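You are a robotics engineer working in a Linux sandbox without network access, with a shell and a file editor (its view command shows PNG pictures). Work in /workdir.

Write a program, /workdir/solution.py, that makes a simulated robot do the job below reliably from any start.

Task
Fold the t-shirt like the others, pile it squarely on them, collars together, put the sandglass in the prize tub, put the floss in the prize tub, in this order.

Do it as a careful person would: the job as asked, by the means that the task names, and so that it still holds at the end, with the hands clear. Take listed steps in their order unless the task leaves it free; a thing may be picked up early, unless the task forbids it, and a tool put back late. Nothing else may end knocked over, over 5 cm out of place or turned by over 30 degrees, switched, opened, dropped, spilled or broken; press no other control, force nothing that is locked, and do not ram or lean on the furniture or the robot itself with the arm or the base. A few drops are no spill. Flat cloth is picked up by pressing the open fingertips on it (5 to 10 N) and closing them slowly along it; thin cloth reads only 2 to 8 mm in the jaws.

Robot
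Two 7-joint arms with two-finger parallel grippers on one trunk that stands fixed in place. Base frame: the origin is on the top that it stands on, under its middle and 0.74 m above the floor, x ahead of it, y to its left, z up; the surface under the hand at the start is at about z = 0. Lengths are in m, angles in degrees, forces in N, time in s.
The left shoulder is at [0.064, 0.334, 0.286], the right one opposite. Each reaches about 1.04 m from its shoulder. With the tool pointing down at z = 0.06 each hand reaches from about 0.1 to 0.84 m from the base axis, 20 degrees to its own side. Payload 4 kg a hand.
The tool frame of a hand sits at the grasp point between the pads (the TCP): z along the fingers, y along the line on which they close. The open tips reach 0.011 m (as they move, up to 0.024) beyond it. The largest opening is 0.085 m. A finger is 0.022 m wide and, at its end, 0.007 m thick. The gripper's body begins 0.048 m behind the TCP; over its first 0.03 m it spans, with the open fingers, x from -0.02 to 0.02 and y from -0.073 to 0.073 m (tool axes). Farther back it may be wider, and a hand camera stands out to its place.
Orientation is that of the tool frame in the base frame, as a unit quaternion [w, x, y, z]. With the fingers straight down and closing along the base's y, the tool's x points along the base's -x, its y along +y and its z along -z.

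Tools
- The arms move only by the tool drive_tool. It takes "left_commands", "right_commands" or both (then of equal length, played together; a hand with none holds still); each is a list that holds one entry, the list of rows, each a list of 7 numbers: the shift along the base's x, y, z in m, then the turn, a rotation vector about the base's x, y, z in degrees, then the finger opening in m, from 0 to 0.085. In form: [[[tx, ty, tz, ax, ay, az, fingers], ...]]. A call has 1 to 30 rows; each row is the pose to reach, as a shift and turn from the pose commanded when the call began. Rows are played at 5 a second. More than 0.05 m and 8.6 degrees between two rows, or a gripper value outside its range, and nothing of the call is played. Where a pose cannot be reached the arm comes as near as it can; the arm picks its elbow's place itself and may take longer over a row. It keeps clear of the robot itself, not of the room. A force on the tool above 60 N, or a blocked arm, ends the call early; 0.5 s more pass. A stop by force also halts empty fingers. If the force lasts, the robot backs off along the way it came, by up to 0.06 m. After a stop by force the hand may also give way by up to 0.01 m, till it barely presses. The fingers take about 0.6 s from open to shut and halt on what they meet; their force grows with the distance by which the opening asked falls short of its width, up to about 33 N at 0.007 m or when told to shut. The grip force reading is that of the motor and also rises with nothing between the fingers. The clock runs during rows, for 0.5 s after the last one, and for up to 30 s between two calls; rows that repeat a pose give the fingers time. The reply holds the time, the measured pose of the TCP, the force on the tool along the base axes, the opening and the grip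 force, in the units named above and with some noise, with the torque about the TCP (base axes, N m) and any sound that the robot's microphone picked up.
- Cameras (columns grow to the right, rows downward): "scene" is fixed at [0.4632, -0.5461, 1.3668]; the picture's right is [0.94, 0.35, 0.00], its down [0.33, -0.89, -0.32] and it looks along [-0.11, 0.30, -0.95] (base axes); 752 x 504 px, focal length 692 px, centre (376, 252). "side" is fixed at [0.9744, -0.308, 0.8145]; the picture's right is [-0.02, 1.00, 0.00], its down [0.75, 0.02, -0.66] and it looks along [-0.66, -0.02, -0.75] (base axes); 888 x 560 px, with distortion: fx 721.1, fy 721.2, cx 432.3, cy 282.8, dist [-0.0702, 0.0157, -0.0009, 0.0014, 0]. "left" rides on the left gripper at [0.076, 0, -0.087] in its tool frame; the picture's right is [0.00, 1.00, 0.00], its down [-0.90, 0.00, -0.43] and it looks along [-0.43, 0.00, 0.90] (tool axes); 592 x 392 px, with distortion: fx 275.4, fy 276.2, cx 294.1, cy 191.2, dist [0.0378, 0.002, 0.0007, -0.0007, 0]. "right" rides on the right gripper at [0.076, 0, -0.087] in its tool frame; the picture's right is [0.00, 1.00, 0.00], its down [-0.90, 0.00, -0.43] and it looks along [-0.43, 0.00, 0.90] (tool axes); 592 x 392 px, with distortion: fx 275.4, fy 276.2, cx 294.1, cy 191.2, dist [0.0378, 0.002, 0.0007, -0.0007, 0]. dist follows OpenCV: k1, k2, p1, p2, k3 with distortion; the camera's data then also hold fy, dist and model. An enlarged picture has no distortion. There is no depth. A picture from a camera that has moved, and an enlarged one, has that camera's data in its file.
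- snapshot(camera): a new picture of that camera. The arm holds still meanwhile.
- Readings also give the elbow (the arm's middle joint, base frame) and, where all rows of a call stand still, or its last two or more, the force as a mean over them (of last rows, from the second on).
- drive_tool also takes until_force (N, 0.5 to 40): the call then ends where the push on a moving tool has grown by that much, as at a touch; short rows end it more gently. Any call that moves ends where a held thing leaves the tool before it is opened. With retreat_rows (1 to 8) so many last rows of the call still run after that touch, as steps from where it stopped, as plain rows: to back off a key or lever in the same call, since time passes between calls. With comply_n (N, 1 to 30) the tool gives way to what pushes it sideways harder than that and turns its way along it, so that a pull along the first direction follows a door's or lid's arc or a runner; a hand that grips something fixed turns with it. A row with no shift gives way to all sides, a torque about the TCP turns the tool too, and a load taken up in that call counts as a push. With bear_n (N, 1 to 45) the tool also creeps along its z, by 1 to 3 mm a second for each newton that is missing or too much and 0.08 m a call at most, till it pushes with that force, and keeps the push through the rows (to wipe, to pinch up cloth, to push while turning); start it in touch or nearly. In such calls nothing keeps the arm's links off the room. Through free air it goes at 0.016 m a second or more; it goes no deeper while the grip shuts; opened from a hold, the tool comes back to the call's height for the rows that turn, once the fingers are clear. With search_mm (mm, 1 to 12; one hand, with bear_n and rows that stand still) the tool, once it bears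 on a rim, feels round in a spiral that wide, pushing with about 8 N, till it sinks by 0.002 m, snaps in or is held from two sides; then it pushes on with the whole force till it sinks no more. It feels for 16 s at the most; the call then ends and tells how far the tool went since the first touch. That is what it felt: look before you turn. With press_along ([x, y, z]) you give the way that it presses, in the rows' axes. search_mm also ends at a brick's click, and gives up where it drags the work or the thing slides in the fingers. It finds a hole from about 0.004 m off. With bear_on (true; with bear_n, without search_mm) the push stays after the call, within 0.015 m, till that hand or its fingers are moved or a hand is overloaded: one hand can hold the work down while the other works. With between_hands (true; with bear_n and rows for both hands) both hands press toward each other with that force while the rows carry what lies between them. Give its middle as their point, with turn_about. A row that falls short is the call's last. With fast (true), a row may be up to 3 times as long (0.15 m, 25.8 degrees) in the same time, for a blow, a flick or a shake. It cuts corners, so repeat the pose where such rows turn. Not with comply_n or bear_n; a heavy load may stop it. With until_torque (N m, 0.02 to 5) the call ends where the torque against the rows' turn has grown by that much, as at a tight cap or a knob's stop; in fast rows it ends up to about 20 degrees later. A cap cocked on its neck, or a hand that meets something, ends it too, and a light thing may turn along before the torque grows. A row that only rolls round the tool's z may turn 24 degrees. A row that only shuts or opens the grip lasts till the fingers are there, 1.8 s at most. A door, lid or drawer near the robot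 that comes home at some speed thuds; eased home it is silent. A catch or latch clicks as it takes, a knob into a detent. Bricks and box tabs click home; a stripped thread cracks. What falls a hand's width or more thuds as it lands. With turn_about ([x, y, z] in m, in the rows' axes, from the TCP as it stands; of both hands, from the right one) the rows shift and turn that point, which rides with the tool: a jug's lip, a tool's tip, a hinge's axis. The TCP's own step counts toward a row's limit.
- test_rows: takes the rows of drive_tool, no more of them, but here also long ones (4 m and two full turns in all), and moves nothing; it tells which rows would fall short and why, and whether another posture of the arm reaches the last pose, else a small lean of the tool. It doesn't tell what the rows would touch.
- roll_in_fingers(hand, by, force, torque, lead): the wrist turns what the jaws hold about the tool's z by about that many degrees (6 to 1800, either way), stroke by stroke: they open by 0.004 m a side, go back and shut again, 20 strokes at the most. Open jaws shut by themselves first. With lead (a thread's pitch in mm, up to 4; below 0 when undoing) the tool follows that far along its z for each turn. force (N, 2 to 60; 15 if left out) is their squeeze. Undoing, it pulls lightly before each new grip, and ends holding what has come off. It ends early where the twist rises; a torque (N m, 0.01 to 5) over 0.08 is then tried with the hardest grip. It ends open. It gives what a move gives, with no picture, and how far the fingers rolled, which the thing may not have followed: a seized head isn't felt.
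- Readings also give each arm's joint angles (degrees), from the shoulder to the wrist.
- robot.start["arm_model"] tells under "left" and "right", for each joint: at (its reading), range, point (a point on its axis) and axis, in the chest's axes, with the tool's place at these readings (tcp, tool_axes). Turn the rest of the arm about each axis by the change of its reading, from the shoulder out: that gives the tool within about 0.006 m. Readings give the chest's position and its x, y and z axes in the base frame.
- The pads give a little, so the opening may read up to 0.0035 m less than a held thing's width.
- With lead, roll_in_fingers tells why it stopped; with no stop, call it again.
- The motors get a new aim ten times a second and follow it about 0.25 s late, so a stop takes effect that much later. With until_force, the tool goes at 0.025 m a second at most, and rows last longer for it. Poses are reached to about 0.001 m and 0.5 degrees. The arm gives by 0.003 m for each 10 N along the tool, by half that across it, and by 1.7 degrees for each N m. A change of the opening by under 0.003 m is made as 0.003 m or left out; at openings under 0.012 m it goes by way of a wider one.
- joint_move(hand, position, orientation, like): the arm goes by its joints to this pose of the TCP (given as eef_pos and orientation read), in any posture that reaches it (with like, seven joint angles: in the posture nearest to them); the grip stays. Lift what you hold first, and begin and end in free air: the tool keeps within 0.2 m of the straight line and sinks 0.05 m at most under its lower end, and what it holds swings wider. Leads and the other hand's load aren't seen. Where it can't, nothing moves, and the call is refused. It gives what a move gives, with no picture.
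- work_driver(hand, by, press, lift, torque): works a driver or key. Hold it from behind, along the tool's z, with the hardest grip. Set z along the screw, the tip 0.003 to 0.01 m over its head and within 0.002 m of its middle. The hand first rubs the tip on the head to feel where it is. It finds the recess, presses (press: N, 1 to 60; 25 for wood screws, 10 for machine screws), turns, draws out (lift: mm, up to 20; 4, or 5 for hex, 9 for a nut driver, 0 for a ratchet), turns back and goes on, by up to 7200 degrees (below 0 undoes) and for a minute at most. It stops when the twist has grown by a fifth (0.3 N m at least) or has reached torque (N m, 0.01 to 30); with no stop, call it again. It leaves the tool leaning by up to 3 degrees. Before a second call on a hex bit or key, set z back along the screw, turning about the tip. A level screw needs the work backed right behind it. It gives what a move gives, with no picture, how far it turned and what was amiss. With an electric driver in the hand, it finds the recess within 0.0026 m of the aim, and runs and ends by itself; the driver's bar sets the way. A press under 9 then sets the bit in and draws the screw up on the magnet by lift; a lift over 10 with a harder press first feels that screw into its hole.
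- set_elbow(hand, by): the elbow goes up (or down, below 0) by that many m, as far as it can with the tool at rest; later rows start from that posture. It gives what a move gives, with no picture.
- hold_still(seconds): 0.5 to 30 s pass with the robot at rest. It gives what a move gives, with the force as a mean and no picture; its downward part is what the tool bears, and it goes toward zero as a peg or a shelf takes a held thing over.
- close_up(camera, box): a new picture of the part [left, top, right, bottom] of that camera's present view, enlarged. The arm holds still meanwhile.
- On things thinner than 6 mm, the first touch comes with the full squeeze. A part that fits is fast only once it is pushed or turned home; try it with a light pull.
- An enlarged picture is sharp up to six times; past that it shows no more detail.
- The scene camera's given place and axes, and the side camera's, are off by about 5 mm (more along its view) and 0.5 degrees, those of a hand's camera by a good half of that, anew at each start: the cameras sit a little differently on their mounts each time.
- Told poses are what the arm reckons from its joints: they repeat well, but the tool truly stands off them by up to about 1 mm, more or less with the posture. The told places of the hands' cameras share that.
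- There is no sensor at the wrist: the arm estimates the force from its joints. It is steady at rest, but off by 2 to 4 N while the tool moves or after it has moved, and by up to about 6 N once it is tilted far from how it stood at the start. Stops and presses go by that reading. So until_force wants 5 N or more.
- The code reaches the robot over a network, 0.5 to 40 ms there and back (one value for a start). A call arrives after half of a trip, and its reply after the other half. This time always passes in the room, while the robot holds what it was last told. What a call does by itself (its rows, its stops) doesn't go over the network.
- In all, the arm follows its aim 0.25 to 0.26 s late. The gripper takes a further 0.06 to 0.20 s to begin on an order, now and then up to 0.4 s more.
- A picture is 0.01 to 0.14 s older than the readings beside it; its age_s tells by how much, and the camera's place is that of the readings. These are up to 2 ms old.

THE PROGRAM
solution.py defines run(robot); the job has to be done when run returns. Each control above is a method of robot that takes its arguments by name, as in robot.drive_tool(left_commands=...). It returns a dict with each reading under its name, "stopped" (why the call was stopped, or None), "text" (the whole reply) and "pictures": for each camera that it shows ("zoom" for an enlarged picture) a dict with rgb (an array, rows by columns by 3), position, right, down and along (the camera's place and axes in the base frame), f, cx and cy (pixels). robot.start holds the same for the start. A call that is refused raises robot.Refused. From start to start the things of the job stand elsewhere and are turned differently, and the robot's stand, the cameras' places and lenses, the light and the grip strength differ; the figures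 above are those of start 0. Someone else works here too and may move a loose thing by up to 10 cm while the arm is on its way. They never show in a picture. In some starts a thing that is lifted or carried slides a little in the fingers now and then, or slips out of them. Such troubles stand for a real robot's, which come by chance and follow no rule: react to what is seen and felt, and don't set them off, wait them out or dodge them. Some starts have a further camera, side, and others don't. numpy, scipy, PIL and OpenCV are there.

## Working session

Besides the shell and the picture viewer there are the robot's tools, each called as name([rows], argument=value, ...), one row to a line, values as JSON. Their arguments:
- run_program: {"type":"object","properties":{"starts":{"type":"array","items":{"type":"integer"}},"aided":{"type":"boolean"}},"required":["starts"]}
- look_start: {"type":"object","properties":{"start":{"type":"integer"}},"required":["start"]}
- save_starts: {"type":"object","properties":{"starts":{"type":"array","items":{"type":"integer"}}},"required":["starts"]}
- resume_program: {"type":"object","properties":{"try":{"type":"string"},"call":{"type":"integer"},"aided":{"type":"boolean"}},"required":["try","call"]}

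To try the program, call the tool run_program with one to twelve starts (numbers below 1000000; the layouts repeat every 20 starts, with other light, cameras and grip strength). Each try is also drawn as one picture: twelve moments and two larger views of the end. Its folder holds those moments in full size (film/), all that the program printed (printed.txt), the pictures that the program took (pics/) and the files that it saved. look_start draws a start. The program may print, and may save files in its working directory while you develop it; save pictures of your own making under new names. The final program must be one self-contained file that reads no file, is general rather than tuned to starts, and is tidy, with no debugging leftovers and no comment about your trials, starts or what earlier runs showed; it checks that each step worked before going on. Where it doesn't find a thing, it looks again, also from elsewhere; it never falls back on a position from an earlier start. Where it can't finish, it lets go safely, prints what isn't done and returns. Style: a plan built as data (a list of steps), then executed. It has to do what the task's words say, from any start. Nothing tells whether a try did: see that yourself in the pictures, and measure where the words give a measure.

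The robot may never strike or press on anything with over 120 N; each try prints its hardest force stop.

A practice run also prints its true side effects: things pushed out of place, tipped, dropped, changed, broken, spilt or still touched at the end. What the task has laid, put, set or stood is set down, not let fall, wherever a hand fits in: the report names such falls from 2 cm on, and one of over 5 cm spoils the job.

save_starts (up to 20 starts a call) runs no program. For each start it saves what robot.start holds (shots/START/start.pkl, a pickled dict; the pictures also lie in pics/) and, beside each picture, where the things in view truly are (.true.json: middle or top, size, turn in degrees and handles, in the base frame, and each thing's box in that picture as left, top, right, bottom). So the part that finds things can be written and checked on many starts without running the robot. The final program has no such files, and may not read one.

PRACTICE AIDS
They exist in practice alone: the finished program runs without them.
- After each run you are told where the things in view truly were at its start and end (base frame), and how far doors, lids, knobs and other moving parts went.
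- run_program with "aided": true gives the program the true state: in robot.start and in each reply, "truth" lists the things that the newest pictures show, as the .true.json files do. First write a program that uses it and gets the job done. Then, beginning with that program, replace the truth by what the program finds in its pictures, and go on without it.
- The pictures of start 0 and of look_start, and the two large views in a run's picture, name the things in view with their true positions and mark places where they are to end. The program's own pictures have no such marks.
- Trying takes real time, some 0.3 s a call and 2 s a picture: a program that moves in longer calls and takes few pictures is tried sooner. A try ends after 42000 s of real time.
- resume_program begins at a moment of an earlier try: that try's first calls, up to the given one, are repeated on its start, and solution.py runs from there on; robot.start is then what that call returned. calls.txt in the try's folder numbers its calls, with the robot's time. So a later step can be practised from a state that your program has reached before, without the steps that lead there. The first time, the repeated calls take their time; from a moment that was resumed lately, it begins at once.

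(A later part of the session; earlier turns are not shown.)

```bash
cd /workdir && ls dev runs | head -150 && wc -l dev/*.py && cat dev/full.sh && cat dev/base.py
```

```text
dev:
base.py
brief.py
cls.py
col.py
dbg.py
e1.py
e2.py
e3.py
e4.py
e5.py
e6.py
e7.py
e8.py
e9.py
ecommon.py
full.sh
job.py
kin.py
mk.sh
mock.py
mont.py
only_prizes.py
ov.py
piles.py
pk.py
plan.py
probe.py
see.py
shirt.py
states.py
t1.py
trace.py
vis.py

runs:
002_start9
003_start9
004_start9
005_start0
005_start1
005_start3
005_start7
006_start0
006_start1
006_start2
006_start3
006_start5
006_start6
006_start7
006_start8
007_start20
007_start21
007_start22
007_start23
007_start25
007_start27
007_start30
007_start32
007_start33
007_start34
007_start37
007_start39
008_start8
009_start8
010_start8
011_start8
012_start8
013_start8
014_start44
014_start46
014_start51
014_start55
014_start56
014_start58
015_start60
015_start61
015_start62
015_start63
015_start64
015_start65
015_start66
015_start68
016_start60
  318 dev/base.py
   16 dev/brief.py
   21 dev/cls.py
   22 dev/col.py
   14 dev/dbg.py
   17 dev/e1.py
   17 dev/e2.py
   22 dev/e3.py
   53 dev/e4.py
   18 dev/e5.py
   33 dev/e6.py
   24 dev/e7.py
   43 dev/e8.py
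   35 dev/e9.py
   16 dev/ecommon.py
  550 dev/job.py
   48 dev/kin.py
   96 dev/mock.py
   13 dev/mont.py
    1 dev/only_prizes.py
   15 dev/ov.py
   15 dev/piles.py
   13 dev/pk.py
   40 dev/plan.py
   20 dev/probe.py
  129 dev/see.py
  204 dev/shirt.py
   24 dev/states.py
   22 dev/t1.py
   75 dev/trace.py
   19 dev/vis.py
 1953 total
#!/bin/bash
cd /workdir; cat dev/base.py dev/see.py dev/shirt.py dev/job.py dev/dbg.py dev/trace.py dev/plan.py "$@" > solution.py; python3 -c "import solution"
"""Spreads and folds a crumpled t-shirt, piles it, and puts the sandglass and the floss in the prize tub."""
import contextlib
import itertools
import math
from dataclasses import dataclass, replace

import cv2
import numpy as np
from scipy import ndimage, optimize
from scipy.spatial.transform import Rotation

HANDS = ("left", "right")
SIDE = {"left": 1, "right": -1}
OTHER = {"left": "right", "right": "left"}
SHOULDER = {"left": np.array([0.06, 0.33, 0.286]), "right": np.array([0.06, -0.33, 0.286])}
UPPER_ARM, FOREARM, WRIST_TO_TCP = 0.421, 0.314, 0.31
CAMERA_ON_TOOL = np.array([0.076, 0.0, -0.087])
OPEN = 0.085
GIVE = 0.0006           # how far a pressing hand stands off its aim, for each newton
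TIP = 0.024             # how far the shut fingertips stand beyond the TCP
UP = np.array([0.0, 0.0, 1.0])


class Trouble(Exception):
    """A step did not go as planned and may be tried again."""


class Spoiled(Trouble):
    """The shirt has to be spread anew."""


# ---------------------------------------------------------------- geometry

def norm(v):
    return np.linalg.norm(v, axis=-1)


def unit(v):
    v = np.asarray(v, float)
    return v / np.maximum(norm(v), 1e-9)[..., None]


def heading(v):
    return math.degrees(math.atan2(v[1], v[0]))


def toward(angle):
    return np.stack([np.cos(np.radians(angle)), np.sin(np.radians(angle))], -1)


def leftward(v):
    return np.stack([-v[..., 1], v[..., 0]], -1)


def wrap(angle, period=360.0):
    return (angle + period / 2) % period - period / 2


def at(xy, z):
    xy = np.asarray(xy, float)
    return np.concatenate([xy[..., :2], np.broadcast_to(z, xy.shape[:-1])[..., None]], -1)


def outline_points(corners, spacing):
    corners = np.asarray(corners, float)
    return np.vstack([np.linspace(p, q, max(1, round(norm(q - p) / spacing)), endpoint=False)
                      for p, q in zip(corners, np.roll(corners, -1, 0))])


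def inner_points(corners, spacing):
    corners = np.float32(corners)
    grid = itertools.product(*(np.arange(low, high, spacing) for low, high in zip(corners.min(0), corners.max(0))))
    return np.array([p for p in grid if cv2.pointPolygonTest(corners, (float(p[0]), float(p[1])), False) > 0])


def rectangle(x0, x1, y0, y1):
    return np.array([(x0, y0), (x1, y0), (x1, y1), (x0, y1)])


def mirrored(half):
    half = np.asarray(half, float)
    return np.vstack([half, half[::-1] * (1, -1)])


@dataclass
class Frame:
    """A place and a heading on the table."""
    origin: np.ndarray
    angle: float

    def world(self, local):
        u, local = toward(self.angle), np.asarray(local, float)
        return self.origin + local[..., :1] * u + local[..., 1:2] * leftward(u)

    def local(self, world):
        u, d = toward(self.angle), np.asarray(world, float)[..., :2] - self.origin
        return np.stack([d @ u, d @ leftward(u)], -1)

    def ahead(self, distance):
        return Frame(self.world((distance, 0.0)), self.angle)


TABLE = Frame(np.zeros(2), 0.0)


# ---------------------------------------------------------------- reach
# A pose is [x, y, z, yaw, lean_x, lean_y, opening]: fingers down, turned by yaw (never wrapped, so that it
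# follows the wrist's roll), then the tips swung toward the lean vector by its length in degrees.

def aim(pos=None, yaw=None, lean=None, grip=None):
    """A pose in which whatever is left out stays as it is."""
    pose = np.full(7, np.nan)
    for part, value in ((slice(0, 3), pos), (3, yaw), (slice(4, 6), lean), (6, grip)):
        if value is not None:
            pose[part] = value
    return pose


def swing(lean):
    return Rotation.from_rotvec([lean[1], -lean[0], 0.0], degrees=True)


def tool_rotation(pose):
    return swing(pose[4:6]) * Rotation.from_euler("yz", [180, pose[3]], degrees=True)


def outward(hand, pos):
    return heading(np.asarray(pos[:2]) - SHOULDER[hand][:2])


def skeleton(hand, tcp, lean):
    """Elbow, wrist and tool direction of an arm with its elbow up."""
    tilt = np.radians(norm(lean))
    tool = at(unit(lean) * np.sin(tilt)[..., None], -np.cos(tilt))
    wrist = tcp - WRIST_TO_TCP * tool
    span = np.clip(norm(wrist - SHOULDER[hand]), 0.15, UPPER_ARM + FOREARM - 1e-3)[..., None]
    along = unit(wrist - SHOULDER[hand])
    foot = (UPPER_ARM ** 2 - FOREARM ** 2 + span ** 2) / (2 * span)
    rise = unit(UP - along * along[..., 2:]) * np.sqrt(np.maximum(UPPER_ARM ** 2 - foot ** 2, 0))
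    return SHOULDER[hand] + along * foot + rise, wrist, tool


def strain(hand, tcp, lean=(0.0, 0.0)):
    """By about how many metres a pose lies outside the arm's easy reach."""
    elbow, wrist, tool = skeleton(hand, np.asarray(tcp, float), np.asarray(lean, float))
    span = norm(wrist - SHOULDER[hand])
    bend = np.degrees(np.arccos(np.clip((unit(wrist - elbow) * tool).sum(-1), -1, 1)))
    elbow_out = ((elbow - SHOULDER[hand])[..., :2] * unit((wrist - SHOULDER[hand])[..., :2])).sum(-1)
    return (np.maximum(0.25 - span, 0) + np.maximum(span - 0.70, 0) + 0.003 * np.maximum(bend - 108, 0)
            + 0.7 * np.maximum(0.04 - elbow_out, 0))


def least_lean(hand, tcp, direction=None, wish=(0.0, 0.0), most=70):
    """The lean nearest to the wish, varied along one direction, that brings a place into easy reach."""
    direction = outward(hand, tcp) if direction is None else direction
    change = np.arange(-most, most + 1.0)
    leans = np.asarray(wish) + change[:, None] * toward(direction)
    return leans[np.argmin(strain(hand, tcp, leans) + 2e-4 * np.abs(change))]


def within_wrist(hand, pos, yaw):
    return float(np.clip(yaw, outward(hand, pos) + 15, outward(hand, pos) + 345))


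def easy(hand, tcp, yaw, grip=None, lean=0.0):
    """A pose at this place, as near to the yaw and the outward lean as the arm easily allows."""
    wish = lean * toward(outward(hand, tcp))
    return aim(tcp, within_wrist(hand, tcp, yaw), least_lean(hand, tcp, wish=wish), grip)


def arm_gap(left_tcp, right_tcp):
    """The least distance between the middle lines of the two arms, with the fingers down."""
    chains = []
    for hand, tcp in zip(HANDS, (left_tcp, right_tcp)):
        elbow, wrist, _ = skeleton(hand, tcp, np.zeros(2))
        joints = [SHOULDER[hand] + 0 * tcp, elbow, wrist, tcp]
        chains.append(np.stack([p + (q - p) * k for p, q in zip(joints, joints[1:]) for k in (0, 0.33, 0.67)], -2))
    return norm(chains[0][..., :, None, :] - chains[1][..., None, :, :]).min((-1, -2))


def effort(frame, stations):
    """How awkward some (weight, height, {hand: point in the frame}) stations are for the arms."""
    total = 0.0
    for weight, z, points in stations:
        tcp = {hand: at(frame.world(point), z) for hand, point in points.items()}
        for hand, place in tcp.items():
            out = unit((place - SHOULDER[hand])[..., :2])
            leans = (-10, 10, 30) if z > 0.2 else (0,)
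            total = total + weight * np.min([strain(hand, place, lean * out) for lean in leans], 0)
        if len(tcp) == 2:
            wanted = np.minimum(0.17, norm(tcp["left"] - tcp["right"]) - 0.005)
            total = total + np.maximum(wanted - arm_gap(tcp["left"], tcp["right"]), 0)
    return total


def best_yaw(hand, yaw, stations, period=180.0):
    """The equivalent yaw that keeps the wrist farthest from its stop at all (place, added turn) stations."""
    options = yaw % period + period * np.arange(-2, 2 + 720 // period)
    off = [np.abs(options + turn - outward(hand, pos) - 180) for pos, turn in stations]
    return float(options[np.argmin(np.max(off, 0))])


# ---------------------------------------------------------------- motion

class Arms:
    """Plays absolute poses through drive_tool and keeps track of what was commanded."""

    def __init__(self, robot):
        self.robot, self.last, self.pose = robot, robot.start, {}
        self.laden = dict.fromkeys(HANDS, False)
        for hand in HANDS:
            opening = self.opening(hand)
            self.pose[hand] = aim(grip=min(OPEN, opening) if opening > 0.015 else 0.0)
            self.sync(hand, anew=True)

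    def opening(self, hand):
        return self.last[hand + "_opening"]

    def position(self, hand):
        return np.array(self.last[hand + "_eef_pos"], float)

    def sync(self, hand, anew=False):
        w, x, y, z = self.last[hand + "_orientation"]
        rotation, pose = Rotation.from_quat([x, y, z, w]), self.pose[hand]
        tool = rotation.apply(UP)
        pose[:3] = self.position(hand)
        pose[4:6] = unit(tool[:2]) * math.degrees(math.acos(np.clip(-tool[2], -1, 1)))
        if anew:
            pose[3] = outward(hand, pose) + 180 - SIDE[hand] * self.last[hand + "_joint angles"][6]
        pose[3] += wrap(heading((swing(pose[4:6]).inv() * rotation).apply([-1, 0, 0])) - pose[3])

    def rows(self, hand, track):
        start = self.pose[hand]
        back = tool_rotation(start).inv()
        return [[np.r_[p[:3] - start[:3], (tool_rotation(p) * back).as_rotvec(degrees=True), p[6]].tolist()
                 for p in track]]

    def tracks(self, legs, fast):
        now = {h: self.pose[h].copy() for h in HANDS if any(h in leg for leg in legs)}
        tracks = {h: [] for h in now}
        longest, widest = (0.12, 20.0) if fast else (0.045, 7.0)
        for leg in legs:
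            goal = {h: np.where(np.isnan(leg.get(h, aim())), now[h], leg.get(h, aim())) for h in now}
            count = max(leg.get("rows", 1), *(
                math.ceil(max(norm((goal[h] - now[h])[:3]) / min(longest, leg.get("step", longest)),
                              norm((goal[h] - now[h])[3:6]) / widest)) for h in now))
            for h in now:
                track = np.linspace(now[h], goal[h], count + 1)[1:]
                track[:, 6] = goal[h][6]
                tracks[h].extend(track)
            now = goal
        return tracks

    def commands(self, tracks):
        return {hand + "_commands": self.rows(hand, track) for hand, track in tracks.items()}

    def move(self, *legs, fast=False, **options):
        """Plays legs of the form {hand: pose, "rows": least rows, "step": longest row}; tells if it got there."""
        tracks = self.tracks(legs, fast)
        if fast:
            options["fast"] = True
        for first in range(0, len(next(iter(tracks.values()))), 30):
            part = {hand: track[first:first + 30] for hand, track in tracks.items()}
            self.last = self.robot.drive_tool(**self.commands(part), **options)
            short = any(norm(self.position(hand) - track[-1][:3]) > 0.012 for hand, track in part.items())
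            for hand, track in part.items():
                self.pose[hand] = track[-1].copy()
                if short or self.last["stopped"] or "bear_n" in options:
                    self.sync(hand)
                    self.pose[hand][2] -= GIVE * options.get("bear_n", 0)
            if short or self.last["stopped"]:
                return False
        return True

    def reaches(self, *legs):
        """Whether the robot finds the whole of a path in reach."""
        tracks = self.tracks(legs, fast=True)
        count = len(next(iter(tracks.values())))
        picks = np.linspace(0, count - 1, min(count, 30)).round().astype(int)
        try:
            reply = self.robot.test_rows(**self.commands({hand: np.array(t)[picks] for hand, t in tracks.items()}))
        except self.robot.Refused:
            return False
        return "fall short" not in reply["text"]

    def repose(self, hand, pose):
        """Takes an empty hand to a pose by its joints, into the plain elbow-up posture."""
        x, y, z, w = tool_rotation(pose).as_quat()
        out = outward(hand, pose)
        like = [-SIDE[hand] * out, 20, 0, 80, 0, 80, SIDE[hand] * (180 + out - pose[3])]
        try:
            self.last = self.robot.joint_move(hand=hand, position=pose[:3].tolist(), orientation=[w, x, y, z], like=like)
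        except self.robot.Refused:
            return
        self.sync(hand, anew=True)

    def raise_elbow(self, hand):
        pose = self.pose[hand]
        droop = skeleton(hand, pose[:3], pose[4:6])[0][2] - self.last[hand + "_elbow"][2]
        if droop > 0.025:
            with contextlib.suppress(self.robot.Refused):
                self.last = self.robot.set_elbow(hand=hand, by=float(droop))

    def travel(self, goals):
        """Takes the hands through free air to full poses, mending an awkward posture on the way."""
        legs = goals, {hand: aim() for hand in goals}
        arrived = self.move(*legs, fast=True)
        for hand, pose in goals.items():
            self.raise_elbow(hand)
            joints = self.last[hand + "_joint angles"]
            if abs(joints[2]) > 70 or joints[1] < -15 or norm(self.position(hand) - pose[:3]) > 0.012:
                self.repose(hand, pose)
                arrived = False
        arrived = arrived or self.move(*legs, fast=True)
        for hand in goals:
            self.pose[hand][:3] = self.position(hand)
        return arrived
```

```bash
cd /workdir && cat dev/shirt.py
```

```text
# ---------------------------------------------------------------- the shirt
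# The shirt's frame has its origin in the middle of the hem and its x toward the collar.

NECK = [(0.378, 0.135), (0.41, 0.062), (0.425, 0.051), (0.408, 0.0)]
SLEEVE = [(0.247, 0.158), (0.222, 0.184), (0.292, 0.243)]
BODY = mirrored([(0.0, 0.158), SLEEVE[0]] + NECK)
SHIRT = mirrored([(0.0, 0.158)] + SLEEVE + NECK)
HEM_CORNERS, SLEEVE_TIPS = mirrored([(0.0, 0.158)]), mirrored(SLEEVE[-1:])
ROOM_TO_FOLD = mirrored([(0.0, 0.17), (0.22, 0.19), (0.29, 0.235), (0.44, 0.08)])
LAID_BY_SLEEVES = mirrored([(0.0, 0.158), (0.24, 0.158), (0.28, 0.235), (0.3, 0.22), (0.285, 0.0)])
LAID_ASKEW = SHIRT[3:]      # from one sleeve and the opposite corner of the hem
HALF_WIDTH = 0.093      # of a folded shirt
HAND_SPREAD = 0.065     # the two hands hold a folded shirt this far from its middle line
BITE = 0.026            # how much of an edge a pinch takes
ON_CLOTH = 0.029        # the height of the TCP when the fingertips just meet flat cloth
PACKET = rectangle(0.0, 0.207, -HALF_WIDTH, HALF_WIDTH)

FOLD_STATIONS = [
    (1.0, 0.03, {"left": (0.02, -0.15), "right": (0.3, -0.2)}),
    (1.0, 0.03, {"right": (0.02, 0.15), "left": (0.3, 0.2)}),
    (1.0, 0.03, {"left": (0.4, HAND_SPREAD), "right": (0.4, -HAND_SPREAD)}),
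    (1.0, 0.03, {"left": (0.015, HAND_SPREAD), "right": (0.015, -HAND_SPREAD)}),
]


def folded(outline, sides):
    """An outline with the given sides (-1 right, 1 left) folded in."""
    points = outline_points(outline, 0.004)
    points[:, 1] = np.clip(points[:, 1], -HALF_WIDTH if -1 in sides else -1, HALF_WIDTH if 1 in sides else 1)
    return points


@dataclass
class Grip:
    """A pinch: where the fingertips shut and, on an edge, the way into the cloth and the tilt that way."""
    xy: np.ndarray
    yaw: float
    opening: float = 0.04
    inward: tuple = (0.0, 0.0)
    tilt: float = 0.0

    def pose(self, hand, z, share=1.0):
        """The pose with a share of the opening left; on an edge the inner finger keeps its place."""
        lean = least_lean(hand, at(self.xy, ON_CLOTH), self.yaw, np.multiply(self.inward, self.tilt), 15)
        xy = self.xy - np.multiply(self.inward, share * self.opening / 2) - TIP * np.radians(lean)
        return aim(at(xy, z), self.yaw, lean, share * self.opening)


def edge_grip(edge, inward, yaw, bite=BITE, tilt=5.0):
    """A pinch with one finger down on the table outside an edge, which it sweeps against the other."""
    return Grip(edge + bite * toward(inward), yaw, bite + 0.012, toward(inward), tilt)


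@dataclass
class Match:
    """How an outline lies on the cloth: the share of it that is covered, and the cloth's share outside it."""
    frame: Frame
    cover: float
    stray: float

    @property
    def fit(self):
        return self.cover - self.stray


class Cloth:
    """The loose shirt as seen from above."""

    def __init__(self, blob):
        self.mask = filled(blob)
        self.print = print_on(self.mask, blob)
        self.points, self.contour = points_of(self.mask), contour_of(self.mask)
        self.centre = self.points.mean(0)
        self.outside = distance_to(self.mask) - distance_to(~self.mask)

    def hem_error(self, frame):
        """How far the cloth's edge is at most from the hem and the lower sides of a shirt in this frame."""
        rim = outline_points(rectangle(0.0, 0.2, -0.158, 0.158), 0.01)
        return np.abs(sample(self.outside, frame.world(rim[rim[:, 0] < 0.12]), 1)).max()

    def tip_near(self, place, within=0.045):
        """The outermost point of the cloth near a place."""
        away = norm(self.contour - place)
        near = self.contour[away <= max(within, away.min() + 0.01)]
        return near[np.argmax(near @ unit(place - self.centre))]

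    def tip_grip(self, tip):
        """A pinch on a tip, across the line from there into the cloth."""
        inward = unit(self.points[norm(self.points - tip) < 0.05].mean(0) - tip)
        return Grip(tip + 0.018 * inward, heading(inward))

    def hem_grips(self, frame):
        """Pinches on the hem next to its left and right corners."""
        left, right = (self.tip_near(corner, 0.03) for corner in frame.world(HEM_CORNERS))
        hem, inset = Frame((left + right) / 2, heading(left - right) - 90), norm(left - right) / 2 - 0.018
        return [edge_grip(hem.world((self.extent(hem, 0, -1, (b - 0.008, b + 0.008)), b)), hem.angle, hem.angle + 90)
                for b in (inset, -inset)]

    def extent(self, frame, axis, sign, band):
        """How far the cloth reaches along one of a frame's axes, within a band of the other."""
        local = frame.local(self.points)
        inside = local[(local[:, 1 - axis] >= min(band)) & (local[:, 1 - axis] <= max(band))]
        if len(inside) < 50:
            raise Spoiled("there is no cloth where the shirt should lie")
        return sign * np.percentile(sign * inside[:, axis], 99.8)

    def match(self, core, whole, angles=range(0, 360, 6)):
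        """Lays an outline on the cloth; what is in the whole but not in its core may be tucked away."""
        rim = np.vstack([outline_points(core, 0.008), outline_points(whole, 0.008)])
        inner = inner_points(whole, 0.014)
        near_edge, soft_mask = np.exp(-(self.outside / 0.009) ** 2), np.clip(0.5 - self.outside / 0.016, 0, 1)

        def score(frame):
            return 0.5 * sample(near_edge, frame.world(rim), 1).mean(-1) + sample(soft_mask, frame.world(inner), 1).mean(-1)

        shifts = np.array(list(itertools.product(np.arange(-0.06, 0.061, 0.012), repeat=2)))
        guesses = []
        for angle in angles:
            origins = Frame(self.centre + shifts, angle).world(-inner.mean(0))
            scores = score(Frame(origins[:, None], angle))
            guesses.append((scores.max(), *origins[np.argmax(scores)] * 200, angle))
        fits = [optimize.minimize(lambda p: -score(Frame(p[:2] / 200, p[2])), guess[1:], method="Nelder-Mead",
                                  options={"initial_simplex": guess[1:] + np.eye(4, 3), "xatol": 0.05})
                for guess in sorted(guesses)[-4:]]
        x, y, angle = min(fits, key=lambda fit: fit.fun).x
        frame = Frame(np.array([x, y]) / 200, wrap(angle))
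        core_mask = painted(frame.world(core))
        stray = self.mask & ~grown(painted(frame.world(whole)), 0.012)
        return Match(frame, area_of(core_mask & (self.outside < 0.006)) / area_of(core_mask),
                     area_of(stray) / area_of(core_mask))


@dataclass
class Pile:
    """The folded shirts: the frame is in their middle, with x from the collars to the fold."""
    frame: Frame
    length: float
    width: float
    top: float

    def zone(self, margin):
        a, b = self.length / 2 + margin, self.width / 2 + margin
        return painted(self.frame.world(rectangle(-a, a, -b, b)))


def folded_shirts(rgb, seen):
    """The patches of a top view that are wholly in view and look like a folded shirt, each with its print."""
    cloth, found = orange(rgb) & seen, []
    for blob in blobs(cloth, 0.015):
        mask = filled(blob)
        frame, length, width = enclosing_box(contour_of(mask))
        tooth = print_on(mask, cloth)
        if tooth.any() and area_of(mask) > 0.83 * length * width and 0.15 < width < length < 0.28:
            found.append((mask, tooth))
    return found


# ---------------------------------------------------------------- looking

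class Eyes:
    """Takes pictures with the hands' cameras."""

    def __init__(self, robot, arms):
        self.robot, self.arms, self.gain = robot, arms, {}

    def picture(self, hand, box=CLEAR_BOX):
        picture = dict(self.robot.close_up(camera=hand, box=box)["pictures"]["zoom"])
        rgb = np.asarray(picture["rgb"], np.uint8)
        if hand not in self.gain:
            self.gain[hand] = 110 / table_colour(rgb)
        picture["rgb"] = np.clip(rgb * self.gain[hand], 0, 255).astype(np.uint8)
        return picture

    @staticmethod
    def view(hands, xy, height, yaws):
        """The hand and pose that best bring a camera straight over a place, as high as asked if that is in reach."""
        options = []
        for hand, yaw, z in itertools.product(hands, yaws, height - np.arange(0, 0.15, 0.02)):
            pose = aim((0, 0, 0), yaw, -12 * toward(yaw))
            pose[:3] = at(xy, max(z, 0.26)) - tool_rotation(pose).apply(CAMERA_ON_TOOL)
            cost = strain(hand, pose[:3], pose[4:6]) + 0.4 * (height - z) + 3e-4 * abs(yaw - 180)
            options.append((cost + abs(within_wrist(hand, pose, yaw) - yaw) - 0.02 * SIDE[hand] * xy[1], hand, pose))
        return min(options, key=lambda option: option[0])[1:]

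    def look(self, xy, height, hands=HANDS, yaws=(180, 135, 225, 90, 270)):
        """A picture from above a place, with the other hand out of the way."""
        hand, pose = self.view(hands, xy, height, yaws)
        if not self.arms.laden[hand]:
            pose[6] = OPEN
        self.arms.travel({hand: pose, OTHER[hand]: rest_pose(OTHER[hand])})
        return self.picture(hand)

    def look_with_both(self, x, spread):
        goals = dict(self.view([hand], (x, SIDE[hand] * spread), 0.63, [180]) for hand in HANDS)
        for pose in goals.values():
            pose[6] = OPEN
        self.arms.travel(goals)
        return [self.picture(hand) for hand in HANDS]


def rest_pose(hand):
    return aim((0.46, SIDE[hand] * 0.37, 0.26), 180.0, (0.0, 0.0))
```

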